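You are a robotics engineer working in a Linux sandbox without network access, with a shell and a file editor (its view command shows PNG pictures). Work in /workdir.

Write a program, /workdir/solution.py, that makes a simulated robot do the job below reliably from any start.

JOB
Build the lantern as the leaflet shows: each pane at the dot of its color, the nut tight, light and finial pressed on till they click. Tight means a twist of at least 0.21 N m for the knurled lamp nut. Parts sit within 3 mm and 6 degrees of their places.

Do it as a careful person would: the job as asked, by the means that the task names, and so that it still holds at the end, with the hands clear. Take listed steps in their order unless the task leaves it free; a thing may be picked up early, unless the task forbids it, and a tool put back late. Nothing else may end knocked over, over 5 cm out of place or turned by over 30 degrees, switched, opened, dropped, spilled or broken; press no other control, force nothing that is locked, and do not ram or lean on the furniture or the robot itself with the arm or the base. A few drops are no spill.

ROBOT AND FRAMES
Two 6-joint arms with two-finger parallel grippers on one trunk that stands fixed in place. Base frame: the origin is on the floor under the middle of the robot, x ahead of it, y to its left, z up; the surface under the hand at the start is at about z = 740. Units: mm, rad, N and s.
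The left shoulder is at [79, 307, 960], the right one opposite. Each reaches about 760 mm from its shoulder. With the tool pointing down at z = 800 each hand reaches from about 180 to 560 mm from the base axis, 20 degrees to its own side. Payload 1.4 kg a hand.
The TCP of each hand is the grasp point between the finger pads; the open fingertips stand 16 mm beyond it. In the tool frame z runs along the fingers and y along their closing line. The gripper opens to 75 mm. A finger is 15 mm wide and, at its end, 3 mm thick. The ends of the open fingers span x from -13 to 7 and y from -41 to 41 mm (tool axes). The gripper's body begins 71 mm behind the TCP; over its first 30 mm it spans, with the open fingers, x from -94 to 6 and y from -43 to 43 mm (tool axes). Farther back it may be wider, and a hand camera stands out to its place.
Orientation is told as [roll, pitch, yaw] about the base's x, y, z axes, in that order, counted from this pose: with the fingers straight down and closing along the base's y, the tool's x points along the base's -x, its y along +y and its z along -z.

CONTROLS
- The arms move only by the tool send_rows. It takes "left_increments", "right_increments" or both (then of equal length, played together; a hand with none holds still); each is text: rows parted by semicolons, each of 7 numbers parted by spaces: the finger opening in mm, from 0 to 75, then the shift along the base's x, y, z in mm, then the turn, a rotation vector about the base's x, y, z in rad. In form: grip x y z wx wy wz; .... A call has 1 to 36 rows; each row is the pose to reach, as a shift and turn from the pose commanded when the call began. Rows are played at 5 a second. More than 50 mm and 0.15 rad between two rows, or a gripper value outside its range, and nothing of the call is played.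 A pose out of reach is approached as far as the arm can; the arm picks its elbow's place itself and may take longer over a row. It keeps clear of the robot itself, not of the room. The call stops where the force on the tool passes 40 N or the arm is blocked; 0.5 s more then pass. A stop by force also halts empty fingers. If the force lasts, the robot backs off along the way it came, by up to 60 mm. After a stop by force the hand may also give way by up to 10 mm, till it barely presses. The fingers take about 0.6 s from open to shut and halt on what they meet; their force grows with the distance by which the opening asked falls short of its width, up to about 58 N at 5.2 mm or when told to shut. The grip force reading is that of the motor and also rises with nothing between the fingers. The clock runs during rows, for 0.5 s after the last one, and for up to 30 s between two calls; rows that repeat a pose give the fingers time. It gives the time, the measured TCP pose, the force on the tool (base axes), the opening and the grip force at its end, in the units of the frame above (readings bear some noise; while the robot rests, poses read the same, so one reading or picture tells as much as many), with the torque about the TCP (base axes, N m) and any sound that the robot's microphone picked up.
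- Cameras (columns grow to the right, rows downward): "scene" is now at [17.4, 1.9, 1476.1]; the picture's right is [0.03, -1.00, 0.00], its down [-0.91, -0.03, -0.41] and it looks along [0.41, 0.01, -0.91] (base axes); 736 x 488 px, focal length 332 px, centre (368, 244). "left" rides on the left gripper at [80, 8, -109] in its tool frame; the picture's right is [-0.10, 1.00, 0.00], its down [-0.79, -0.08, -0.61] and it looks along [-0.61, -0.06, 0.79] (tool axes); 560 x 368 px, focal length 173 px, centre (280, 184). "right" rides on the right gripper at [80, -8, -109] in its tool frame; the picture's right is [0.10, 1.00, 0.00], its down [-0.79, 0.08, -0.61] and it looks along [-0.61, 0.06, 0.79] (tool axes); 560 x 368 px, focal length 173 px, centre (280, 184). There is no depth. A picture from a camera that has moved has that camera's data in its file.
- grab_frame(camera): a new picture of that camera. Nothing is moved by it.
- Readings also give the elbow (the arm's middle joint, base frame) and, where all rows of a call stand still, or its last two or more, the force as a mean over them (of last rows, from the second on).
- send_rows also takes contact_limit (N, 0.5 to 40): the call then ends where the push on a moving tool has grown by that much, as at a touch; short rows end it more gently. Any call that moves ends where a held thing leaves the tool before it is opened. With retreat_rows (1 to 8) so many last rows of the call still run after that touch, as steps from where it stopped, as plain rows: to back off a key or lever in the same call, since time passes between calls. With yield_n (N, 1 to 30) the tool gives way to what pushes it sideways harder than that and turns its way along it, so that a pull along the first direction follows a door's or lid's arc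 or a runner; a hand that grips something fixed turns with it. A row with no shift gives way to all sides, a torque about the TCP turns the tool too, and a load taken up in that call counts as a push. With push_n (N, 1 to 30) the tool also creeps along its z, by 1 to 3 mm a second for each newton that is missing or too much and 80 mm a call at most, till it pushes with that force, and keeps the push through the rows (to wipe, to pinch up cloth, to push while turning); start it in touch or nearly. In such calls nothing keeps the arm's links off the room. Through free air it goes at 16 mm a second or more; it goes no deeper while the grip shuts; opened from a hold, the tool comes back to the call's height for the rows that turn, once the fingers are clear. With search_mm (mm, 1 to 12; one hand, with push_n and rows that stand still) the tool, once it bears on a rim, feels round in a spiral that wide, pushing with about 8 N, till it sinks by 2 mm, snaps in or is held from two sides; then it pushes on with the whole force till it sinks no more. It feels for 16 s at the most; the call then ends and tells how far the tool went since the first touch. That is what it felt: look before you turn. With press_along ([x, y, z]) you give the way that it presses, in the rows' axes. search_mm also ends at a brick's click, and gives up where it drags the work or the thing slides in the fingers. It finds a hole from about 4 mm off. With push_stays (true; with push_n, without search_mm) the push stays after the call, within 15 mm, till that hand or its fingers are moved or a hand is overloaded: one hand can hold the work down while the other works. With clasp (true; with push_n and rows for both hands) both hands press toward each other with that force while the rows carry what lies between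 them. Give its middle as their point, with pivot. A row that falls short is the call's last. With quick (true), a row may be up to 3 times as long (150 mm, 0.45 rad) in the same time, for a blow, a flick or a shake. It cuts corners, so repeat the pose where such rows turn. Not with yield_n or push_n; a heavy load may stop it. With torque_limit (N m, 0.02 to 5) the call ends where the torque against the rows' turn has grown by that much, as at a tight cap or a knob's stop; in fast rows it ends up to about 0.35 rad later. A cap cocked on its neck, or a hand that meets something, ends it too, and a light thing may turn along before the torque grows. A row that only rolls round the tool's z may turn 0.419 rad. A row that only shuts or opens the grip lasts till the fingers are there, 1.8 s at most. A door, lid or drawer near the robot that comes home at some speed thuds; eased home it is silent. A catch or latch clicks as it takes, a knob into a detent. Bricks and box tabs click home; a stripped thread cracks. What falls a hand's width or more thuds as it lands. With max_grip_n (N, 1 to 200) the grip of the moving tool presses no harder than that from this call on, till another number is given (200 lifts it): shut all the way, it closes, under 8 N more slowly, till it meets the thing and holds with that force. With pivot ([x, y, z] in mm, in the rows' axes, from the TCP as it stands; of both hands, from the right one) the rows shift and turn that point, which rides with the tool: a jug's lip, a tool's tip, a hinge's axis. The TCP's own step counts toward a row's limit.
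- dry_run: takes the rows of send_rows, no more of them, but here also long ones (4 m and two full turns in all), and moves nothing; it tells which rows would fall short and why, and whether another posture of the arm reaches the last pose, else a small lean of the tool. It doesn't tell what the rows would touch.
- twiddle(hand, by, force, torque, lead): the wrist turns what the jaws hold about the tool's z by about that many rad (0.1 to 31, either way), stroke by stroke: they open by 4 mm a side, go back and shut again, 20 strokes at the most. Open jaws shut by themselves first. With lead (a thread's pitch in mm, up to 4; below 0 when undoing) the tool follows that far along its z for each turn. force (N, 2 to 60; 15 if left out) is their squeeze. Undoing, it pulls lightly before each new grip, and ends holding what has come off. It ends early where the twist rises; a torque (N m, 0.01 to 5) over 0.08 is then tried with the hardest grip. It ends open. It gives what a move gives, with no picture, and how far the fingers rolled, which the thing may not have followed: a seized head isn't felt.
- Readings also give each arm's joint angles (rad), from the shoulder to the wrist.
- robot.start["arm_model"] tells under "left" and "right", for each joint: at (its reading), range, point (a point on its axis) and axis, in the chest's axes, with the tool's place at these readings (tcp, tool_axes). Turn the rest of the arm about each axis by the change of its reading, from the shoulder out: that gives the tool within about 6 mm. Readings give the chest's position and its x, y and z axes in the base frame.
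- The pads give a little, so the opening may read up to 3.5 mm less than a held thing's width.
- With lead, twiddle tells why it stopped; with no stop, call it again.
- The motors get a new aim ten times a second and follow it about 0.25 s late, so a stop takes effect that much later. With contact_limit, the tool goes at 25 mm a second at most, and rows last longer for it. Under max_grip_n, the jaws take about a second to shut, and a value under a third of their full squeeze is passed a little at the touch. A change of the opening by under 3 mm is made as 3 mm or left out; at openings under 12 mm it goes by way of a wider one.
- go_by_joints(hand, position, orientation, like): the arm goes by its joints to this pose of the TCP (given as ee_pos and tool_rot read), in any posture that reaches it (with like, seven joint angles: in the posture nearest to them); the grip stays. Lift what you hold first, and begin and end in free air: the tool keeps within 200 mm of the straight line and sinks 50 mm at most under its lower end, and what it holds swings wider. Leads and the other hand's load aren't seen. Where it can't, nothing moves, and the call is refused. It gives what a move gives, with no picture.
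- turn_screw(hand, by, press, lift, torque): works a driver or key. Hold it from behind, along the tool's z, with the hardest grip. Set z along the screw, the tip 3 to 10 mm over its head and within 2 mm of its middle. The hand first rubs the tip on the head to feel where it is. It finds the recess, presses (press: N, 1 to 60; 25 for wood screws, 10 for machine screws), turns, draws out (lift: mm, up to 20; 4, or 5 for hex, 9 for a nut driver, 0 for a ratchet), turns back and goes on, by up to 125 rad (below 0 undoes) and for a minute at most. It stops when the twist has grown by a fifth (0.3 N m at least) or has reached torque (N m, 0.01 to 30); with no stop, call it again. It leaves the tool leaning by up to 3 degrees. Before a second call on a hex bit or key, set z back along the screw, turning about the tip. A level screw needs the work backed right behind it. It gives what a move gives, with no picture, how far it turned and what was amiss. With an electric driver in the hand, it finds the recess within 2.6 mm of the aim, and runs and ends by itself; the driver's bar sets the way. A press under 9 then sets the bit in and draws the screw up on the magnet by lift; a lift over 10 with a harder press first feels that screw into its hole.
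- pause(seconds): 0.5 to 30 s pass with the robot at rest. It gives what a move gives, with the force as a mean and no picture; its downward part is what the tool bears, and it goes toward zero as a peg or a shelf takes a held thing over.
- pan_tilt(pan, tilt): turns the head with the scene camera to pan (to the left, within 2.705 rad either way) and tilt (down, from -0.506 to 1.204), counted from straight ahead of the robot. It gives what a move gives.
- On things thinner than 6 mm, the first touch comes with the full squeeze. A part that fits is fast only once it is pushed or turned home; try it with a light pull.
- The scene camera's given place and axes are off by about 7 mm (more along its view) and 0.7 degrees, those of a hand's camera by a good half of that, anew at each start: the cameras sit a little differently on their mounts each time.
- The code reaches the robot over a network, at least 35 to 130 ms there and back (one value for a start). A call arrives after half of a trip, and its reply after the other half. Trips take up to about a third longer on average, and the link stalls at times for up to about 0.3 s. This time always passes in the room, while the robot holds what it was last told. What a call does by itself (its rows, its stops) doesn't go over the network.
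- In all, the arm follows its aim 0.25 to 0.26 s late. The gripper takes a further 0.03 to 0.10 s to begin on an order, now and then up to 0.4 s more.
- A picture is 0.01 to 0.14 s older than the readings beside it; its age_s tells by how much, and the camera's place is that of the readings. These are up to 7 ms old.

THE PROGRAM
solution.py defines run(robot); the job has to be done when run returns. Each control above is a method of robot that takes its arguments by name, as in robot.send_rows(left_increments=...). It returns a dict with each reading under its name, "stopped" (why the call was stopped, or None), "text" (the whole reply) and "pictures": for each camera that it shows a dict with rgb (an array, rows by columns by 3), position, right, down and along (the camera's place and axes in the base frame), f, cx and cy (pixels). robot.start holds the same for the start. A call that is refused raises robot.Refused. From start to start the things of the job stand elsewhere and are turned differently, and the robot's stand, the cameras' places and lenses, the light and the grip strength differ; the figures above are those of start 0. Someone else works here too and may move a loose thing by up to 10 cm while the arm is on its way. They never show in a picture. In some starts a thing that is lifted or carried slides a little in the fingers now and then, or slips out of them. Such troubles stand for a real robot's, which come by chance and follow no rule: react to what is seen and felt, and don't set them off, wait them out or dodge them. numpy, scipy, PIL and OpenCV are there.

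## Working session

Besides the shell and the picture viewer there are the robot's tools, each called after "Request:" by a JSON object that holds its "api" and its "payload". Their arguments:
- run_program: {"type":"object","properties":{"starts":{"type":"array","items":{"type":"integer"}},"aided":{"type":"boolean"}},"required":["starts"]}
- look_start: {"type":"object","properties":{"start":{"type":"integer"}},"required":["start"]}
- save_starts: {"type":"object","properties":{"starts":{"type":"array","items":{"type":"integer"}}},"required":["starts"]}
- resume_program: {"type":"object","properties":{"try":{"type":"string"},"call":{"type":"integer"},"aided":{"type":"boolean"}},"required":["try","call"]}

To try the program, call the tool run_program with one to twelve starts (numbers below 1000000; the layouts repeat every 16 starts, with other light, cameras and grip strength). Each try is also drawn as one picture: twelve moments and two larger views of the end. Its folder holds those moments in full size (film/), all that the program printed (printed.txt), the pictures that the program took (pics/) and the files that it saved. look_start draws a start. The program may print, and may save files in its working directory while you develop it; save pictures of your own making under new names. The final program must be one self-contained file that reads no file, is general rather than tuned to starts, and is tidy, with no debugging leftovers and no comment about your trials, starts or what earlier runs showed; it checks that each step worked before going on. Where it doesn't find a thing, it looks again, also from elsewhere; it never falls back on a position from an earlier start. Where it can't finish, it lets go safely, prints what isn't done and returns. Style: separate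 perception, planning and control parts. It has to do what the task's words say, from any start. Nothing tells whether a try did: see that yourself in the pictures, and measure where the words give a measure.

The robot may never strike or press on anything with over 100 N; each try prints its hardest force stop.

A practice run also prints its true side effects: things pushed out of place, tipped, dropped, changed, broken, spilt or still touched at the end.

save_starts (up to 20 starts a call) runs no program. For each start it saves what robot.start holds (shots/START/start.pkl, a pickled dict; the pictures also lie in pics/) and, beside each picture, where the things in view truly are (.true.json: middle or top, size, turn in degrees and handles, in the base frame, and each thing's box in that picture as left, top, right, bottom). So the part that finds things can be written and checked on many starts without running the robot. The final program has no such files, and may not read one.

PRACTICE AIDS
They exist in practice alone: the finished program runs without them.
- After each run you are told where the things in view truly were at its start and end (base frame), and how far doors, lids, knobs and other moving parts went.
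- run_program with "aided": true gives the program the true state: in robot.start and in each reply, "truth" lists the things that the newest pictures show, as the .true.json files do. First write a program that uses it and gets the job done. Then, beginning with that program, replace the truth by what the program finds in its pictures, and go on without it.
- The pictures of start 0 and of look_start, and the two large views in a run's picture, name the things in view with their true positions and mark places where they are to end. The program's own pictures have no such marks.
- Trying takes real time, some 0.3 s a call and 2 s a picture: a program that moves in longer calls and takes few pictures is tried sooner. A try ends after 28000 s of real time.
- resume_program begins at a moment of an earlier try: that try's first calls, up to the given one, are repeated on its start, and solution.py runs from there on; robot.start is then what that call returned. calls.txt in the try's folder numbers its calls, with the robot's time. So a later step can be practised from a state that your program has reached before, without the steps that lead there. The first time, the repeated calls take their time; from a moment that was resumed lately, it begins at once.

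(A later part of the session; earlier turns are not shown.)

```bash
cd /workdir; head -c 29000 dev/p8_skills.py
```

```text
# =============================================================================
# Control, part 2: moving both arms, and looking about.
# =============================================================================

class Mover:
    """Takes the arms from one free pose to another."""

    SPEED = 235.0

    def __init__(self, link, world):
        self.link, self.world = link, world

    def try_go(self, goals, grips=None, landing=None):
        """Move one or both arms to their goals, at the same time where they can; tells whether there was a way."""
        grips = {arm: (grips or {}).get(arm, arm.grip) for arm in goals}
        gaps = {arm: arm.gap if arm.load else grips[arm] for arm in goals}
        routes = plan_routes(self.world, goals, gaps)
        if routes is None:
            return False
        rows = {arm: np.vstack([arm.still(2 * (arm.gap > gaps[arm] + 16)), arm.rows(legs, self.SPEED, arm is landing)])
                for arm, legs in routes.items()}
        if len(rows) == 2:
            second = list(rows)[1]
            delay = least_delay(*(arm_balls(arm, rows[arm], gaps[arm], arm.carried) for arm in rows))
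            rows[second] = np.vstack([second.still(delay), rows[second]])
        note('  go', [(arm.name, len(routes[arm]), len(rows[arm])) for arm in rows])
        for arm in rows:
            arm.drift = np.eye(4)
        self.link.play({arm: arm.track(rows[arm], grips[arm]) for arm in rows})
        return True

    def go(self, arm, tool, grip=None, work=None, spots=()):
        """Move an arm; tells whether the other one has gone to one of the spots meanwhile.

        work are the poses that the arm will need next: it lands, and the other arm makes room for them.
        """
        other, landing = self.world.other(arm), None if work is None else arm
        grips = {} if grip is None else {arm: grip}
        for spot in itertools.islice(spots, 3):
            if self.try_go({arm: tool} if np.allclose(spot, other.pose) else {other: spot, arm: tool}, grips, landing):
                return True
        needs = arm_balls(arm, arm.model.joints(np.array([tool] if work is None else work))[0], Hand.OPEN, arm.carried)
        in_the_way = distances_between(needs, arm_balls(other, other.angles, other.gap, other.carried)).min() < 20
        if (in_the_way or not self.try_go({arm: tool}, grips, landing)) \
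                and not self.try_go({other: rest_pose(other), arm: tool}, grips, landing):
            self.rest()
            if not self.try_go({arm: tool}, grips, landing):
                raise Trouble(f"there is no free way for the {arm.name} arm")
        return False

    def rest(self):
        """Take both arms out of the head camera's way."""
        away = [arm for arm in self.world.arms if length((arm.pose - rest_pose(arm))[:3, 3]) > 30]
        if away and not self.try_go({arm: rest_pose(arm) for arm in away}):
            raise Trouble("there is no free way to the rest poses")


class Scout:
    """Finds out where things are."""

    FOUND = {"pane rack": 0.2}
    SHOWS = 0.35

    def __init__(self, link, world, mover):
        self.link, self.world, self.mover = link, world, mover
        self.head_error = np.eye(4)
        self.views = []

    def survey(self):
        """Find the kit, and calibrate both arms on its base."""
        world = self.world
        for arm in world.arms:
            fit = fit_mount(View(self.link.readings["pictures"][arm.name]), arm.side, arm.gap)
            arm.model.set_mount(fit.values, fit.covariance)
            note('mount', arm.name, fit.quality(), fit.values[:3])
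        world.things.append(Thing("unseen", np.eye(4)))
        self.mover.rest()
        world.things.pop()
        groups = {kind: as_delivered(kind) for kind in LOOKS if kind not in ("post", "pane")}
        world.places += [thing.place for group in groups.values() for thing in group[1:]]
        base = groups["base"][0]
        self.find_base(base)
        world.things.append(Thing("leaflet", find_leaflet(self.views[0])))
        missing = [group for group in list(groups.values())[1:] if not self.identify(self.views[0], group, 1)]
        close = [view for arm in world.arms for view in self.calibrate(arm, base)]
        for group in missing:
            self.look_for(group, rests=1)
        self.match_panes(base, close[::3])
        return base

    def overview(self, pan=0.0):
        self.mover.rest()
        self.link.call("pan_tilt", pan=pan, tilt=1.15)
        view = self.link.picture("scene")
        view.pose = self.head_error @ view.pose
        return view

    def find_base(self, base):
        """Find the base with the head camera, and by its size put that camera's height right."""
        for pan in (0.0, 0.5, -0.5):
            view = self.overview(pan)
            if self.identify(view, [base], 1):
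                motion, _ = locate([view], [base], [], 2.0, spread=(4, 4, 15, 0.01, 0.01, 0.03))
                self.head_error = frame(-UP * ((motion @ base.pose)[2, 3] - base.pose[2, 3]))
                view.pose, base.pose = self.head_error @ view.pose, levelled(motion, base.pose) @ base.pose
                return self.keep(view)
        raise Trouble("the base is nowhere to be seen")

    def keep(self, view):
        self.views.append(view)
        seen = shows(view, SPOTS, self.world.standing())
        self.world.bare[seen] |= view.sample(view.colours.bare.astype(np.float32), view.project(SPOTS[seen])) > 0.5

    def calibrate(self, arm, base):
        """Look at the base in several postures, to learn where the arm truly is; gives the views."""
        views = []
        for _ in range(3):
            for tools in calibration_spots(arm, base):
                if len(tools) and self.world.room(arm, arm.model.joints(tools[0])[0], Hand.OPEN, others=World.NOBODY) > 20:
                    self.mover.go(arm, tools[0])
                    view = arm.picture()
                    seen, quality = sight(view, base, self.world.standing(), (9 if len(views) < 2 else 4) * DEG)
                    miss = length((view.pose @ seen - base.pose)[:3, 3])
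                    note('cal', arm.name, quality, difference(view.pose @ seen, base.pose))
                    if quality > 0.45 and miss < (70 if len(views) < 2 else 25):
                        arm.model.learn(view.angles, seen, base.pose)
                        view.pose = base.pose @ inverse(seen)
                        views.append(view)
            if len(views) >= 7:
                return views
            self.look_again(base)
        raise Trouble(f"the {arm.name} camera does not see the base well enough")

    def match_panes(self, base, views):
        """Note for each pane the dot of its colour."""
        world = self.world
        panes, dots = world.of_kind("pane"), dot_hues(views, base, world.standing())
        group, views = world.group(panes[0]), []
        for attempt in range(4):
            view = self.look_at(panes[2 + attempt].middle + UP * 50) if attempt else self.views[0]
            if view and set_right(view, group, world.standing())[1] > 0.25:
                views.append(view)
                order, lead = match_hues(pane_hues(views, panes, world.standing()), dots)
                note('hues', pane_hues(views, panes, world.standing()) / DEG, dots / DEG, order, lead)
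                if lead > 0.2:
                    break
        if not views:
            raise Trouble("the colours of the panes cannot be seen")
        for pane, dot in zip(panes, order):
            pane.dot = dot

    def look_at(self, point):
        """A close picture of a point by the nearer free hand, or None."""
        for arm in sorted(self.world.arms, key=lambda arm: length(point - arm.model.linkage.root)):
            for tool in itertools.islice(look_spots(self.world, arm, point), 0 if arm.load else 3):
                if self.mover.try_go({arm: tool}) or self.mover.try_go({self.world.other(arm): rest_pose(self.world.other(arm)), arm: tool}):
                    return arm.picture()
        return None

    def identify(self, view, group, rests=None):
        """Search one view for a group of things on the table, and note where it is; tells whether it was found."""
        world, thing = self.world, group[0]
        finds = weigh(search(view, group, world.standing(group), LOOKS[thing.kind][1][:rests]), thing)
        note('search', thing.kind, [round(find.score, 2) for find in finds[:4]], finds[0].pose[:3, 3] if finds else '')
        if not finds or finds[0].score < self.FOUND.get(thing.kind, 0.3):
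            return False
        move_all(group, finds[0].pose @ inverse(thing.pose))
        world.things += [member for member in group if member not in world.things]
        thing.place, thing.seated = None, False
        clear = view.focal < 250 and all(finds[0].score > find.score + 0.08 for find in finds[1:])
        thing.sure = clear or thing.kind not in ("finial", "post") or finds[0].score > 0.8
        return True

    def find_in_place(self, view, thing):
        """Check whether a part that got lost has dropped into a place near by."""
        world = self.world
        for place in world.places:
            if place.kind == thing.kind and world.is_free(place) and length((place.pose - thing.pose)[:2, 3]) < 30:
                landmarks, others = world.group(place.carrier), world.standing([thing])
                if set_right(view, landmarks, others)[1] > self.SHOWS:
                    lowest = np.clip((thing.pose - place.pose)[2, 3], NUT_SEAT - THREAD_START, 0)
                    pose, quality = fit_seated([view], Thing(thing.kind, place.pose), others,
                                               place.hitches(lowest, place.entry + 2))
                    note('in place?', quality, (pose - place.pose)[:3, 3])
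                    if quality > 0.45:
                        thing.pose, thing.place, thing.sure = pose, place, True
                        thing.seated = pose[2, 3] - place.pose[2, 3] < 2 and not HANDLING[thing.kind].clicks
                        return True
        return False

    def look_again(self, thing):
        """Find a part or a fixture that is not where it was believed to be."""
        thing.place, self.views = None, []
        self.look_for(self.world.group(thing), thing.middle)

    def look_for(self, group, near=None, rests=None):
        """Search the table for a group of things, first where it is likeliest."""
        world, thing = self.world, group[0]
        chance = np.ones(len(SPOTS)) if near is None else 0.003 + np.exp(-((SPOTS - near)[:, :2] ** 2).sum(axis=1) / 90 ** 2)
        chance *= world.clearance(SPOTS + UP * 5, group) > 5
        neighbours, taken = cdist(SPOTS, SPOTS) < 110, len(self.views)
        for index in range(taken + 14):
            if index >= taken:
                point = SPOTS[np.argmax((neighbours @ chance) * (chance > 0.1 * chance.max()) + chance)]
                from_head = near is not None and index == (0 if thing.shape.radius > 70 else 2)
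                view = self.overview() if from_head else self.look_at(point)
                chance[np.linalg.norm(SPOTS - point, axis=1) < 50] *= 1.0 if from_head else 0.1
                if view is None:
                    continue
                self.keep(view)
            view = self.views[min(index, len(self.views) - 1)]
            if near is not None and self.find_in_place(view, thing) or self.identify(view, group, rests):
                if thing.sure or near is None:
                    return
                chance = 0.003 + np.exp(-((SPOTS - thing.middle)[:, :2] ** 2).sum(axis=1) / 40 ** 2)
                continue
            things, points = world.standing(group), SPOTS + UP * 5
            from_afar = np.linalg.norm(points - view.pose[:3, 3], axis=1) > 330
            chance *= np.where(patches(view, thing.kind, things, points), np.where(from_afar, 30.0, 0.3),
                               np.where(shows(view, points, things), 0.02, 1.0))
        raise Trouble(f"the {thing.kind} is nowhere to be seen")


# =============================================================================
# Control, part 3: fitting parts. While one hand works, the other one's camera watches from the side.
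# =============================================================================

class Fitter:
    """Picks parts and sets them in their places."""

    SHOWS = 0.3
    ABOVE = 3.5
    TRIES = 7

    def __init__(self, link, world, mover):
        self.link, self.world, self.mover = link, world, mover
        self.watched = False

    @staticmethod
    def lose(thing):
        thing.sure, thing.hints = False, [hint for hint in thing.hints if hint.score < 0] + [Find(-0.2, thing.pose)]
        raise Trouble(f"the {thing.kind} is not where it was")

    def aim(self, arm, thing, radius):
        """Look at a thing from the hand above it, and put its pose and the arm's drift right."""
        view, things, group = arm.picture(), self.world.standing(), self.world.group(thing)
        view.pose = arm.drift @ view.pose
        round_one = len(group) == 1 and lean_of(thing.pose) < 0.3 and HANDLING[thing.kind].turns > 6
        turn = 0.0 if round_one else min(0.4 * radius / group[0].shape.radius, 0.25)
        dump('aim', self.world, arm, [view], thing=thing, radius=radius)
        spread = (3, 3, 2, 0.004, 0.004, 0.08)
        motion, fit = locate([view], group, things, radius, turn, spread)
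        note('aim', thing.kind, fit.quality(), fit.counts, difference(motion @ thing.pose, thing.pose))
        if radius > 10 and group[0].kind == "post rack":
            half_turn = turned_about(np.eye(4), group[0].middle, UP * math.pi)
            if locate([view], *moved(group, things, half_turn), radius, turn, spread)[1].quality() > fit.quality() + 0.08:
                move_all(group, half_turn)
                raise Trouble("the posts stand the other way round")
        if fit.quality() < (self.SHOWS if radius > 10 else 0.6 * self.SHOWS):
            if radius < 10 and fit.counts.sum() < 20:
                return
            self.lose(group[0])
        level = levelled(motion, group[0].pose)
        move_all(group, level)
        arm.drift, view.pose = level @ inverse(motion) @ arm.drift, level @ inverse(motion) @ view.pose
        if len(group) > 1:
            motion, fit = locate([view], [thing], things, 2.0, spread=(1, 1, 0.5, 0.015, 0.015, 0.03))
            note('  own', fit.quality(), fit.counts, difference(motion @ thing.pose, thing.pose))
            if fit.quality() > 0.7 * self.SHOWS:
                thing.pose = motion @ thing.pose
            elif radius > 10 and fit.counts.sum() > 20:
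                self.lose(thing)

    def take(self, move, lift):
        """Close the hand on a part, with room above to lift it by so much."""
        arm, thing, grip = move.arm, move.thing, move.grip
        self.mover.go(arm, shifted(move.tool, UP * HOVER), opening(grip), column(move.tool, lift, 50))
        self.watched = False
        grasp = inverse(thing.pose) @ move.tool
        self.aim(arm, thing, 14.0)
        arm.come_down(shifted(inverse(arm.drift) @ thing.pose @ grasp, UP * 9))
        self.aim(arm, thing, 4.0)
        arm.come_down(inverse(arm.drift) @ thing.pose @ grasp, contact_limit=10)
        miss = apply(inverse(arm.drift @ arm.pose) @ thing.pose @ grasp, Hand.PINCH) - Hand.PINCH
        if miss[2] > 4.5:
            note('short', miss, brief(arm))
            raise Trouble(f"the fingers do not get round the {thing.kind}")
        arm.send(arm.still(2), 0, max_grip_n=HANDLING[thing.kind].squeeze)
        note('shut', miss, brief(arm))
        if not max(1.2, grip.width - 5) < arm.gap < grip.width + 3:
            self.lose(thing)
        arm.load, arm.width, arm.in_tool = thing, arm.gap, shifted(inverse(grip.pose), miss * (1, 0, 1))
        thing.place, thing.seated, thing.hints = None, False, []

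    def carry(self, move):
        """Bring a part to its place, set it in and let go."""
        lift = lift_for(move.thing)
        self.take(move, lift)
        move.thing.presses = 0
        move.arm.rise(lift)
        self.put(move)

    def put(self, move):
        arm, place, other = move.arm, move.place, self.world.other(move.arm)
        tool = place.pose @ move.spin @ inverse(arm.in_tool)
        spots = watch_spots(self.world, arm, tool, place) if place.carrier else ()
        self.watched = self.mover.go(arm, shifted(tool, UP * (place.entry + 15)), None,
                                     column(tool, place.entry + 25, 50), spots)
        clicks = self.link.clicks
        if place.carrier:
            self.watched = self.watched or self.watch_from(other, spots)
            self.insert(move, spots)
            if HANDLING[place.kind].clicks or self.offset(move)[2] > 2.5:
                arm.press((6, 10, 14, 18) if HANDLING[place.kind].clicks else (8,), clicks)
        else:
            arm.lower(30)
        self.release(move, self.link.clicks > clicks)

    def press_home(self, move):
        """Take hold of a part that is in its place but not home, and press it down."""
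        clicks = self.link.clicks
        self.take(move, HOVER)
        move.thing.presses += 1
        move.arm.press((10, 15, 20, 25, 30) if HANDLING[move.thing.kind].clicks else (8, 14), clicks)
        self.release(move, self.link.clicks > clicks)

    def release(self, move, clicked=False):
        """Let go of the held part at its place, and see whether it sits there."""
        arm, thing, place = move.arm, move.thing, move.place
        thing.pose = place.pose @ move.spin
        thing.place, thing.sure = (place, True) if place.carrier else (None, False)
        arm.open(arm.gap + 16)
        arm.rise(HOVER)
        if place.carrier and HANDLING[thing.kind].clicks:
            note('clicked', clicked, clicked and self.seat_gap(arm, Thing(thing.kind, thing.pose), place))
            thing.seated = clicked or self.seat_gap(arm, thing, place) < 1.2 * thing.presses > 0
        elif place.carrier:
            thing.seated = self.seat_gap(arm, thing, place) < 2

    def withdraw(self, move):
        """Take the hand up, with its part unless that has slipped out, is safely in or is stuck."""
        arm = move.arm
        if arm.load and arm.holds:
            if self.is_in(move):
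                return self.release(move)
            if not arm.rise(np.clip(move.place.entry + 25 - self.offset(move)[2], HOVER, 200), contact_limit=22):
                return
        if arm.load:
            arm.load.pose, arm.load.sure = arm.load_pose, False
        if not arm.grip:
            arm.open(arm.gap + 16)
        arm.rise(HOVER)

    def watch_from(self, watcher, spots, away=0.0):
        """Take the watching hand to the next of the spots that lies so far away; tells whether it got to one."""
        spots = (spot for spot in spots if length((spot - watcher.pose)[:3, 3]) >= away)
        return any(self.mover.try_go({watcher: spot}) for spot in itertools.islice(spots, 6))

    def pictures(self, arm):
        views = [arm.picture()]
        if self.watched:
            views.append(self.world.other(arm).picture())
            views[1].blockers.append((Hand.shape(arm.side, round(arm.gap)), inverse(views[1].pose) @ views[0].tool, 2.0))
        return views

    def measure(self, move, slide=2.5):
        """See how the held part stands to its fixture, and put both and the arm's drift right."""
        arm, landmarks, views = move.arm, self.world.group(move.place.carrier), self.pictures(move.arm)
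        dump('measure', self.world, arm, views, landmarks=landmarks, slide=slide)
        for slide in (slide, 14.0):
            seen = fit_load(views, move.thing.kind, arm.in_tool, arm.model.mount(), landmarks, self.world.standing(), slide)
            note('  measure', seen.part, seen.marks, 'slid', difference(seen.slid @ landmarks[0].pose, landmarks[0].pose)[[0, 1, 5]],
                 'dG', difference(seen.in_tool, arm.in_tool), 'drift', difference(seen.tool, views[0].tool)[:3])
            if seen.marks < 0.8 * self.SHOWS:
                self.lose(landmarks[0])
            if seen.part > self.SHOWS:
                move_all(landmarks, levelled(seen.slid, landmarks[0].pose))
                arm.in_tool, arm.drift = seen.in_tool, seen.tool @ inverse(views[0].tool)
                return
        if not self.is_in(move):
            raise Trouble(f"the {move.thing.kind} has shifted in the hand")

    @staticmethod
    def offset(move):
        """How far the held part's tip is from where it is to end."""
        return apply(move.arm.load_pose, move.place.tip) - apply(move.place.pose, move.place.tip)

    def align(self, move, gate, bias, tries=4):
        """Bring the held part just over a gate, till it is seen to be in line with it."""
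        arm = move.arm
        for attempt in range(tries):
            above = UP * (gate.height + self.ABOVE) + bias
            goal, miss = shifted(move.place.pose @ move.spin, above), self.offset(move) - above
            turn = length(difference(goal, arm.load_pose)[3:])
            note('align', round(gate.height), miss, difference(arm.load_pose, goal)[3:] / DEG)
            if max(length(miss[:2]) / gate.tolerance, turn / DEG / max(1.0, gate.tolerance)) < 1 + attempt / tries \
                    and 1.5 - self.ABOVE < miss[2] < 15:
                return
            arm.settle(inverse(arm.drift) @ goal @ inverse(arm.in_tool), apply(arm.in_tool, move.place.tip),
                       0.8 * gate.tolerance)
            self.measure(move)

    def is_in(self, move):
        offset = self.offset(move)
        return move.place.carrier and offset[2] < move.place.safe and length(offset[:2]) < 6

    def insert(self, move, spots):
        """Lower the held part from gate to gate till it is safely in.

        Where it is blocked the hand feels about, and if that fails lines it up anew over the gate.
        Later the watcher looks from elsewhere, and at last the aim is varied a little.
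        """
        arm, place = move.arm, move.place
        gate, blocks = place.gates[0], 0
        self.measure(move, 6.0)
        while blocks < self.TRIES:
            self.align(move, gate, heading(2.4 * blocks) * 0.8 * (blocks > 2))
            below = next((other for other in place.gates if other.height < gate.height), None)
            end = below.height + self.ABOVE if below else -2.0
            arm.lower(self.offset(move)[2] - end)
            note('sank', self.offset(move), brief(arm))
            if self.offset(move)[2] > max(end + 3, place.safe):
                arm.send(arm.still(3), search_mm=4, **arm.pushing(5))
                note('felt', self.offset(move), brief(arm))
                arm.lower(self.offset(move)[2] - end)
            if not self.is_in(move) or self.offset(move)[2] > 2.5:
                self.measure(move)
            height = self.offset(move)[2]
            note('at', self.offset(move))
            if self.is_in(move):
                return
            if below and height < end + 3:
                gate = below
                continue
            blocks += 1
            gate = min((other for other in place.gates if other.height > height - 3), default=place.gates[0])
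            note('blocked', blocks, gate)
            if height < gate.height - 3:
                arm.rise(gate.height - height, 50.0)
            if blocks == 2 and self.watch_from(self.world.other(arm), spots, 120.0):
                self.watched = True
                self.measure(move)
        raise Trouble(f"the {move.thing.kind} does not go in")

    def seat_gap(self, arm, thing, place):
        """How far above its seat a part is seen after it was let go."""
        things = [other for other in self.world.standing() if other.place is not place]
        landmarks = [other for other in self.world.group(place.carrier) if other in things]
        views = self.pictures(arm)
        dump('seat', self.world, arm, views, thing=thing, landmarks=landmarks)
        views = [view for view in views if set_right(view, landmarks, things + [thing])[1] > 0.8 * self.SHOWS]
        if not views:
            self.lose(landmarks[0])
        pose, quality = fit_seated(views, thing, things, place.hitches(0, place.safe + 5))
        note('seat', thing.kind, len(views), quality, difference(pose, thing.pose))
        if quality < 0.7 * self.SHOWS:
            self.lose(thing)
        gap = pose[2, 3] - thing.pose[2, 3]
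        if gap > 2:
            thing.pose = pose
        return gap


class Screwer:
    """Turns the nut down its thread stroke by stroke, and tightens it. Headings are those of the tool about the rod."""

    SNUG, TIGHT = 0.15, 0.3

    def __init__(self, world, mover, nut):
        self.world, self.mover, self.nut = world, mover, nut
        self.strokes = plan_strokes(world, nut)
        if self.strokes is None:
            raise Trouble("no hand can turn the nut")
        self.arm, self.start, self.heading = self.strokes.arm, self.strokes.high - 0.2, self.strokes.door
        self.bias = np.zeros(3)
        note('strokes', self.arm.name, np.array(self.strokes[2:]) / DEG)

    def tool_at(self, angle, lift=0.0):
        return inverse(self.arm.drift) @ upright(self.nut.pose[:3, 3] + UP * lift, angle) @ self.strokes.grip

    def arc(self, first, last, step, lift=0.0):
        count = max(1, math.ceil(abs(last - first) / step))
        return np.array([self.tool_at(angle, lift) for angle in np.linspace(first, last, count + 1)[1:]])

    def swing(self, tools, bias=0.0):
        """Open the fingers and go quickly round the rod."""
        tools[:, :3, 3] += np.linspace(0, 2, len(tools)).clip(0, 1)[:, None] * bias
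        rows = self.arm.model.joints(tools)[0]
        self.arm.send(np.vstack([self.arm.still(1), rows, rows[-1]]), SWING_GAP, quick=True)

    def look(self):
        """Put the arm's drift and the nut's height right."""
        arm, nut, things = self.arm, self.nut, self.world.standing()
        view, landmarks = arm.picture(), self.world.group(nut)
        view.pose = arm.drift @ view.pose
        dump('screw', self.world, arm, [view], landmarks=landmarks)
        motion, quality = set_right(view, landmarks, things)
        if quality < Fitter.SHOWS:
            Fitter.lose(landmarks[0])
        arm.drift = motion @ arm.drift
        nut.pose = shifted(nut.pose, UP * 0.5 * (fit_seated([view], nut, things, np.outer((-1, -0.5, 0, 0.5, 1), UP))[0] - nut.pose)[2, 3])
        note('  look', quality, 'nut', nut.pose[2, 3] - BASE_TOP, 'drift', difference(arm.drift @ arm.pose, arm.pose))

    def wind_up(self):
        """Go a little past the start of the stroke and come forward to it, till the nut is seen between the pads."""
        high = self.strokes.high
        for attempt in range(4):
            learning = attempt == 0 and self.heading < self.start - 2
            self.swing(np.concatenate([self.arc(self.heading, high, 0.36, 3.0), [self.tool_at(high, 3.0)],
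                                       self.arc(high, self.start, 0.07)]), self.bias * learning)
            self.heading = self.start
            self.look()
            miss = apply(self.tool_at(self.start), Hand.PINCH) - apply(self.arm.pose, Hand.PINCH)
            note('  swung', miss)
            self.bias += 0.8 * miss * learning
            if length(miss[:2]) < 2 and abs(miss[2]) < 1.3 or miss[2] < -6:
                break
        if length(miss) > 6:
            raise Trouble("the fingers do not get round the nut")

    def stroke(self, snug):
        """Grip the nut and turn it, pressing a little; tells whether the twist ended it."""
        arm, tool = self.arm, self.arm.pose
        before = arm.reading("ft_torque")
        rows = arm.model.joints(self.arc(self.start, self.strokes.low, 0.06 if snug else 0.14))[0][:32]
        stopped = arm.send(np.vstack([arm.still(1), rows]), 0, max_grip_n=58, **arm.pushing(8 if snug else 3),
                           torque_limit=self.TIGHT if snug else self.SNUG)
        self.heading += wrap(difference(arm.pose, tool)[5] + 2) - 2
        note('stroke', snug, stopped, (self.start - self.heading) / DEG, before, brief(arm))
        if arm.gap < HANDLING["nut"].width - 5:
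            Fitter.lose(self.nut)
        return stopped

    def screw_home(self):
        arm, nut, door = self.arm, self.nut, self.strokes.door
        arm.drift = np.eye(4)
        sweep = self.arc(self.strokes.low - 0.1, self.strokes.high, 0.4)
        self.mover.go(arm, self.tool_at(door, HOVER), SWING_GAP, np.concatenate([sweep, [self.tool_at(door, HOVER)]]))
        self.look()
        arm.come_down(self.tool_at(door, 3.0))
        seat, snug, tight, run = BASE_TOP + NUT_SEAT, False, False, 0.0
        while not tight and run < THREAD_START - NUT_SEAT + 4 * PITCH:
            self.wind_up()
            stopped = self.stroke(snug)
            advance = PITCH * (self.start - self.heading) / (2 * math.pi)
            run += max(advance, 0.2)
            nut.pos
```

```bash
cd /workdir; tail -c +28900 dev/p8_skills.py; cat dev/p9_job.py; cat dev/p4_parts.py
```

```text
 (self.start - self.heading) / (2 * math.pi)
            run += max(advance, 0.2)
            nut.pose[2, 3] = max(seat, nut.pose[2, 3] - advance)
            tight = snug and stopped and nut.pose[2, 3] < seat + 1.5
            snug = stopped or (snug and nut.pose[2, 3] < seat + 0.5)
        self.swing(self.arc(self.heading, door, 0.36, 3.0))
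        arm.rise(HOVER)
        if not tight:
            raise Trouble("the nut does not come tight")


# =============================================================================
# The job.
# =============================================================================

class Job:
    """Builds the lantern step by step, and gets over what goes wrong on the way."""

    PATIENCE = 6

    def __init__(self, robot):
        self.link = Link(robot)
        self.world = World([Arm(self.link, name) for name in SIDES])
        self.mover = Mover(self.link, self.world)
        self.scout = Scout(self.link, self.world, self.mover)
        self.fitter = Fitter(self.link, self.world, self.mover)
        self.steps, self.nut_tight = [], False
        self.move = NO_MOVE

    def prepare(self):
        self.steps = leaflet_steps(self.scout.survey())
        self.world.places += [place for places in self.steps for place in places]

    def build(self):
        for places in self.steps:
            for count in range(1, len(places) + 1):
                self.persist(self.fill, places, count)
            if places[0].kind == "nut":
                self.persist(self.tighten, places)
            print(f"done: {places[0].kind}")

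    def persist(self, work, *arguments):
        """Do a piece of work; after a trouble, draw back and go on from how things then stand."""
        for attempt in range(self.PATIENCE):
            try:
                if attempt:
                    self.draw_back()
                return work(*arguments)
            except Trouble as trouble:
                note('TROUBLE', trouble)
                checkpoint(self, 'trouble')
                print(f"trouble: {trouble}")
        raise Trouble("too many troubles at one step")

    def draw_back(self):
        """Lift the working hand clear, find what got lost, and put down what is still held."""
        world, arm = self.world, self.move.arm
        if arm:
            world.mishaps[arm].append(arm.pose)
            self.fitter.withdraw(self.move)
        for thing in world.standing():
            if not thing.sure and thing.kind != "finial":
                self.scout.look_again(thing)
        if arm and arm.load:
            self.put_aside(arm)

    def put_aside(self, arm):
        """Set the held part in a rack or on the table, to take it anew."""
        world, thing = self.world, arm.load
        racks = [place for place in world.places
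                 if place.kind == thing.kind and place.carrier.kind in RACKS and world.is_free(place)]
        for place in racks + table_places(world, thing, arm.pose[:3, 3]):
            tool = Reach(world, arm, thing, place.pose, place.entry + 25, [self.move.grip]).best(0)[1]
            if tool is not None:
                self.move = self.move._replace(place=place, spin=inverse(place.pose) @ tool @ inverse(self.move.grip.pose))
                return self.fitter.put(self.move)
        raise Trouble(f"there is no room to put the {thing.kind} down")

    def fill(self, places, count):
        """Move parts till so many of the places are filled."""
        for _ in range(6):
            if sum(map(self.world.is_filled, places)) >= count:
                return
            checkpoint(self)
            self.move, action = self.next_move(places)
            note('MOVE', action.__name__, self.move.thing.kind, self.move.arm.name, self.move.cost, 'tilt', math.acos(-self.move.grip.pose[2, 2]) / DEG,
                 'from', self.move.thing.pose[:3, 3], 'to', self.move.place.pose[:3, 3], 'stage' * (self.move.place is not self.move.aim), 'clock', self.link.readings.get('clock'))
            action(self.move)
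        raise Trouble(f"the {places[0].kind} does not get to its place")

    def next_move(self, places):
        """What to do next toward filling these places: a move, and the skill that makes it."""
        world, kind = self.world, places[0].kind
        for thing in world.of_kind(kind):
            if not thing.sure:
                self.scout.look_again(thing)
        wanted = [place for place in places if not world.is_filled(place)]
        things = [thing for thing in world.of_kind(kind) if thing.place in wanted or thing.place not in places]
        astray = [thing for thing in things if thing.place in places]
        if self.move.aim in wanted and self.move.thing.place is self.move.place is not self.move.aim:
            things, wanted = [self.move.thing], [self.move.aim]
        elif astray:
            thing, things = astray[0], astray[:1]
            if thing.dot == thing.place.dot and thing.presses < 1 + HANDLING[kind].clicks \
                    and (thing.pose - thing.place.pose)[2, 3] < thing.place.safe and (move := plan_press(world, thing)).arm:
                return move, self.fitter.press_home
        wanted = [place for place in wanted if any(thing.dot == place.dot and (thing.place is place or world.is_free(place))
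                                                   for thing in things)]
        spare = [place for place in world.places if place.kind == kind and world.is_free(place)]
        move = plan_move(world, things, wanted, spare) if wanted else NO_MOVE
        if not move.arm:
            raise Trouble(f"no hand can bring a {kind} to its place")
        return move, self.fitter.carry

    def tighten(self, places):
        self.fill(places, 1)
        checkpoint(self)
        screwer = Screwer(self.world, self.mover, self.world.of_kind("nut")[0])
        self.move = NO_MOVE._replace(arm=screwer.arm)
        screwer.screw_home()
        self.nut_tight = True

    def finish(self):
        """Let go of whatever is held, take the hands away, and say what is not done."""
        for ending in (self.let_go, self.mover.rest):
            try:
                ending()
            except Trouble as trouble:
                print(f"trouble: {trouble}")
        undone = [place.kind for places in self.steps for place in places if not self.world.is_filled(place)]
        undone += ["tightening the nut"] * (not self.nut_tight) if self.steps else ["everything"]
        print("not done: " + ", ".join(undone) if undone else "the lantern is built")

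    def let_go(self):
        for arm in self.world.arms:
            if arm.load:
                arm.lower(min(arm.load_pose[2, 3] - TABLE, 175))
                arm.open(arm.gap + 16)
                arm.rise(2 * HOVER)


def run(robot):
    job = Job(robot)
    try:
        job.prepare()
        job.build()
    except Exception as error:
        print(f"stopped: {error}")
    job.finish()


# =============================================================================
# The kit. A part's origin is on its axis, on the face it rests on; the base's is on its top.
# =============================================================================

TABLE = 740.0
BASE_TOP = TABLE + 24
NUT_SEAT, THREAD_START, THREAD_TOP, ROD_TIP = 128.0, 133.5, 139.0, 167.5
PITCH = 1.0
POST_RING, DOT_RING = 68.0, 72.0
POST_HEIGHT, TENON, PIN = 96.0, 16.0, 8.5
PANE_WIDTH, PANE_HEIGHT = 57.0, 95.0


def rectangle(half_x, half_y):
    return np.array([(half_x, half_y), (-half_x, half_y), (-half_x, -half_y), (half_x, -half_y)])


def ring_shape(profile, bore, spacing=3.0):
    shape = Shape().lathe(profile, spacing)
    return shape.circle((0, 0, 0), bore, spacing).circle((0, 0, profile[-1][1]), bore, spacing)


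def base_shape():
    shape = Shape().prism(regular_polygon(95, 6, 30 * DEG), -22, 0, 6)
    for k in range(6):
        corner = (30 + 60 * k) * DEG
        shape.loop(at_height(regular_polygon(8.25, 3, corner + math.pi, heading(corner) * POST_RING), 0))
        shape.circle(heading(60 * k * DEG) * DOT_RING, 6.4)
    shape.lathe([(4.7, 0), (4.7, THREAD_TOP - 1)], 5, rims=False)
    return shape.lathe([(2.8, THREAD_TOP - 1), (2.8, ROD_TIP)], 2.5, rims=False).circle((0, 0, ROD_TIP), 2.8)


def post_shape():
    """A hexagonal bar with a groove in every other face (one faces x), a pin and a tenon."""
    shape = Shape()
    half = np.array([(5.05, 2.65), (9.53, 2.65), (9.53, 5.5)])
    thirds = [rotation(UP * k * 120 * DEG)[:2, :2] for k in range(3)]
    wing = np.vstack([half, (half * (1, -1))[::-1] @ thirds[1].T])
    outline = np.vstack([wing @ third.T for third in thirds])
    for third in thirds:
        shape.prism(wing @ third.T, 0, POST_HEIGHT)
    shape.prism(outline[[0, 5, 6, 11, 12, 17]], 0, POST_HEIGHT)
    shape.loop(at_height(outline, 0), 1.7).loop(at_height(outline, POST_HEIGHT), 1.7)
    for k, corner in enumerate(outline):
        if k % 6 not in (0, 5):
            shape.line((*corner, 0), (*corner, POST_HEIGHT), 7)
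    shape.lathe([(3, POST_HEIGHT), (3, POST_HEIGHT + 2.5), (1, POST_HEIGHT + PIN)], 1.7, rims=False)
    shape.prism(regular_polygon(8.4, 3, math.pi), 3 - TENON, 0, 1.7)
    tip = at_height(regular_polygon(6.0, 3, math.pi), -TENON)
    return shape.loop(tip, 1.7).solid(np.vstack([tip, at_height(regular_polygon(8.4, 3, math.pi), 3 - TENON)]))


def roof_shape():
    shape = Shape().prism(regular_polygon(88, 6), 0, 7.5, 6).lathe([(22, 7.5), (22, 22)])
    for centre in regular_polygon(POST_RING, 6):
        shape.circle((*centre, 0), 3.8).circle((*centre, 7.5), 3.8)
    return shape.circle((0, 0, 0), 5.2).circle((0, 0, 22), 5.2)


def finial_shape():
    shape = Shape().lathe([(8, 0), (8, 9), (5, 12.3), (9, 17.8), (9, 22.4), (1.8, 30.3)], 1.5, rims=False)
    return shape.circle((0, 0, 0), 8, 1.5).circle((0, 0, 9), 8, 1.5).circle((0, 0, 0), 3.0, 1.5)


def leaflet_shape():
    """A card that leans back on its prop; its face looks toward -x."""
    face = np.array([(0, -210, 0), (0, 210, 0), (150, 210, 257), (150, -210, 257)], float)
    return Shape().solid(np.vstack([face, face[:2] + (160, 0, 0)]))


SHAPES = {
    "base": base_shape(),
    "light": ring_shape([(24.7, 0), (24.7, 15), (13.8, 15), (13.8, 21.7)], 5.1),
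    "tube": ring_shape([(19, 0), (19, 60)], 15.5),
    "post": post_shape(),
    "pane": Shape().prism(rectangle(PANE_WIDTH / 2, 2), 0, PANE_HEIGHT, 3),
    "roof": roof_shape(),
    "cap": ring_shape([(20, 0), (20, 5), (15.1, 9.8)], 5.1),
    "nut": ring_shape([(13.9, 0), (13.9, 10.8)], 5.1, 2.0),
    "bead": ring_shape([(9.3, 0), (12, 2.8), (12, 14.8), (9.2, 18)], 3.1, 2.0),
    "finial": finial_shape(),
    "post rack": Shape().prism(rectangle(69, 44), 0, 24, 5),
    "pane rack": Shape().prism(rectangle(39.6, 104.6), 0, 24, 5),
    "leaflet": leaflet_shape(),
    "stand": Shape().box((-200, -420, 600), (154, 420, 860)),
    "unseen": Shape().box((160, -800, TABLE), (900, 800, BASE_TOP + ROD_TIP)),
}

# What stands in the racks, how deep, and where.
RACKS = {
    "post rack": ("post", TENON + 1, [upright((x, y, 23.3), 120 * DEG) for x in (-48, 0, 48) for y in (-24, 24)]),
    "pane rack": ("pane", 18.0, [upright((0, y, 6)) for y in np.linspace(-85, 85, 6)]),
}


def lying(height, lift=0.0):
    """A part on its side, its own z along x and its own x downward."""
    return frame((0, 0, height), (0, math.pi / 2 - lift, 0))


# For each kind its colour, and the ways it rests on the table: a pose, and the turn after which that looks the same.
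LOOKS = {
    "base": ("warm", [(frame(UP * (BASE_TOP - TABLE)), 60)]),
    "roof": ("warm", [(np.eye(4), 60)]),
    "post rack": ("warm", [(np.eye(4), 360)]),
    "pane rack": ("vivid", [(np.eye(4), 180)]),
    "light": ("pale", [(np.eye(4), 0)]),
    "tube": ("pale", [(np.eye(4), 0), (lying(19), 180)]),
    "cap": ("warm", [(np.eye(4), 0)]),
    "nut": ("warm", [(np.eye(4), 0)]),
    "bead": ("teal", [(np.eye(4), 0), (lying(12), 180)]),
    "finial": ("warm", [(lying(8, 3 * DEG), 360), (np.eye(4), 0)]),
    "post": ("warm", [(lying(9.5), 360), (lying(9.5) @ upright((0, 0, 0), math.pi), 360)]),
    "pane": ("vivid", [(lying(2) @ upright((0, 0, 0), math.pi / 2), 180)]),
}

# How a part is held: width and height of the grip, how far the fingertips reach beyond it, the tilt of the
# tool that suits it best, the squeeze (N), the number of turns about its axis that map it on itself,
# and whether it has to be pressed on till it clicks.
Handling = collections.namedtuple("Handling", "width height beyond tilt squeeze turns clicks")
HANDLING = {
    "light": Handling(49.0, 16.0, 6.0, 55, 58, 24, True),
    "tube": Handling(38.0, 50.0, 6.0, 60, 15, 24, False),
    "post": Handling(19.0, 68.0, 6.0, 35, 58, 3, False),
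    "pane": Handling(4.0, 76.0, 6.0, 35, 58, 2, False),
    "roof": Handling(44.0, 17.5, 6.0, 30, 58, 6, False),
    "cap": Handling(40.0, 8.8, 6.0, 20, 58, 24, False),
    "nut": Handling(27.5, 11.0, 6.0, 20, 58, 24, False),
    "bead": Handling(24.0, 12.5, 6.0, 20, 58, 24, False),
    "finial": Handling(18.0, 19.0, 4.5, 55, 58, 24, True),
}

# The grips that differ by more than their tilt: heading about the part's axis (degrees), shift, width, cost and skew.
Way = collections.namedtuple("Way", "yaw shift width cost skew", defaults=(0, (0, 0, 0), None, 0.0, 0))
WAYS = {"light": [Way(shift=(-2.5, 0, 0))],
        "post": [Way(30), Way(90), Way(0, width=22, cost=3), Way(60, width=22, cost=3)],
        "pane": [Way(), Way(shift=(10, 0, 5), cost=0.3), Way(shift=(17, 0, 9), cost=0.9)],
        "roof": [Way(0), Way(20), Way(40)]}

# Grips that only serve to bring a lying part out of a corner.
ROUGH_WAYS = {"finial": [Way(shift=(0, 0, -14), width=16)] + [Way(skew=skew, cost=1) for skew in (-35, -18, 18, 35)]
              + [Way(shift=(0, 0, -4), width=30, cost=2, skew=90)],
              "post": [Way(yaw, (0, 0, z), skew=skew) for yaw in (30, 90) for z in (-55, 15) for skew in (-20, 0, 20)],
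              "bead": [Way(skew=-25), Way(skew=25), Way(shift=(0, 0, -3.5), width=18, skew=90)],
              "tube": [Way(shift=(0, 0, -40)), Way(shift=(0, 0, -20), width=60, skew=90)]}


class Thing:
    """A part or a fixture, where it is believed to be, and the place in a fixture that it fills."""

    def __init__(self, kind, pose, shape=None):
        self.kind, self.pose = kind, pose
        self.shape = shape or SHAPES[kind]
        self.place, self.seated, self.presses = None, False, 0
        self.dot = None
        self.sure, self.hints = True, []

    @property
    def middle(self):
        return apply(self.pose, self.shape.middle)

    @property
    def carrier(self):
        return self.place.carrier if self.place else None


# Where the way into a place narrows: the height above the seat, and how well the part has to be centred there.
Gate = collections.namedtuple("Gate", "height tolerance")


class Place:
    """Where a part can go: a pose in a fixture or on the table, and the gates above it, highest first.

    Below the height safe the part is guided all the way, and only has to be pushed or let go.
    """

    def __init__(self, kind, local, gates=(), carrier=None, dot=None):
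        self.kind, self.local, self.gates, self.carrier, self.dot = kind, local, gates, carrier, dot
        self.entry = gates[0].height if gates else 0.0
        self.safe = min(gates[-1].height - 3, 43.0 if kind == "light" else 25.0) if gates else 0.0
        self.tip = -UP * TENON * (kind == "post")

    @property
    def pose(self):
        return self.carrier.pose @ self.local if self.carrier else self.local

    def hitches(self, lowest, highest):
        """The shifts from the seat at which a part may come to rest: on its way down, or askew on the last gate."""
        aside = np.arange(-2, 2.1, 0.25) * self.gates[0].tolerance
        return np.vstack([np.outer(np.arange(lowest - 1, highest, 0.5), UP),
                          [(x, y, self.gates[-1].height) for x in aside for y in aside if aside[-1] > 4] or UP * 0])


def as_delivered(kind):
    """A thing of this kind, with what stands in it."""
    group = [Thing(kind, np.eye(4))]
    content, depth, poses = RACKS.get(kind, (None, 0.0, []))
    for pose in poses:
        group.append(Thing(content, pose))
        group[-1].place = Place(content, pose, [Gate(depth, 0.7)], group[0])
    return group


def leaflet_steps(base):
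    """The steps of the leaflet; each is a list of places, to be filled in any order."""
    def on_rod(kind, height, *gates, yaw=0.0):
        return [Place(kind, upright(UP * height, yaw), [Gate(top - height, play) for top, play in gates], base)]

    sides = np.arange(6) * 60 * DEG
    posts = [Place("post", upright(heading(a) * POST_RING, a), [Gate(TENON, 0.7)], base) for a in sides + 30 * DEG]
    panes = [Place("pane", upright(heading(a) * POST_RING * math.cos(30 * DEG), a + 90 * DEG),
                   [Gate(POST_HEIGHT, 0.7)], base, dot) for dot, a in enumerate(sides)]
    over_thread = (ROD_TIP, 1.5), (THREAD_TOP, 0.8)
    return [on_rod("light", 0.0, *over_thread), on_rod("tube", 16.0, (ROD_TIP, 6.0), (22.0, 0.9)), posts, panes,
            on_rod("roof", POST_HEIGHT, *over_thread, (POST_HEIGHT + PIN, 1.2), yaw=30 * DEG),
            on_rod("cap", 118.0, *over_thread), on_rod("nut", THREAD_START, *over_thread),
            on_rod("bead", THREAD_TOP, (ROD_TIP, 0.5)), on_rod("finial", 157.0, (ROD_TIP, 0.5))]
```

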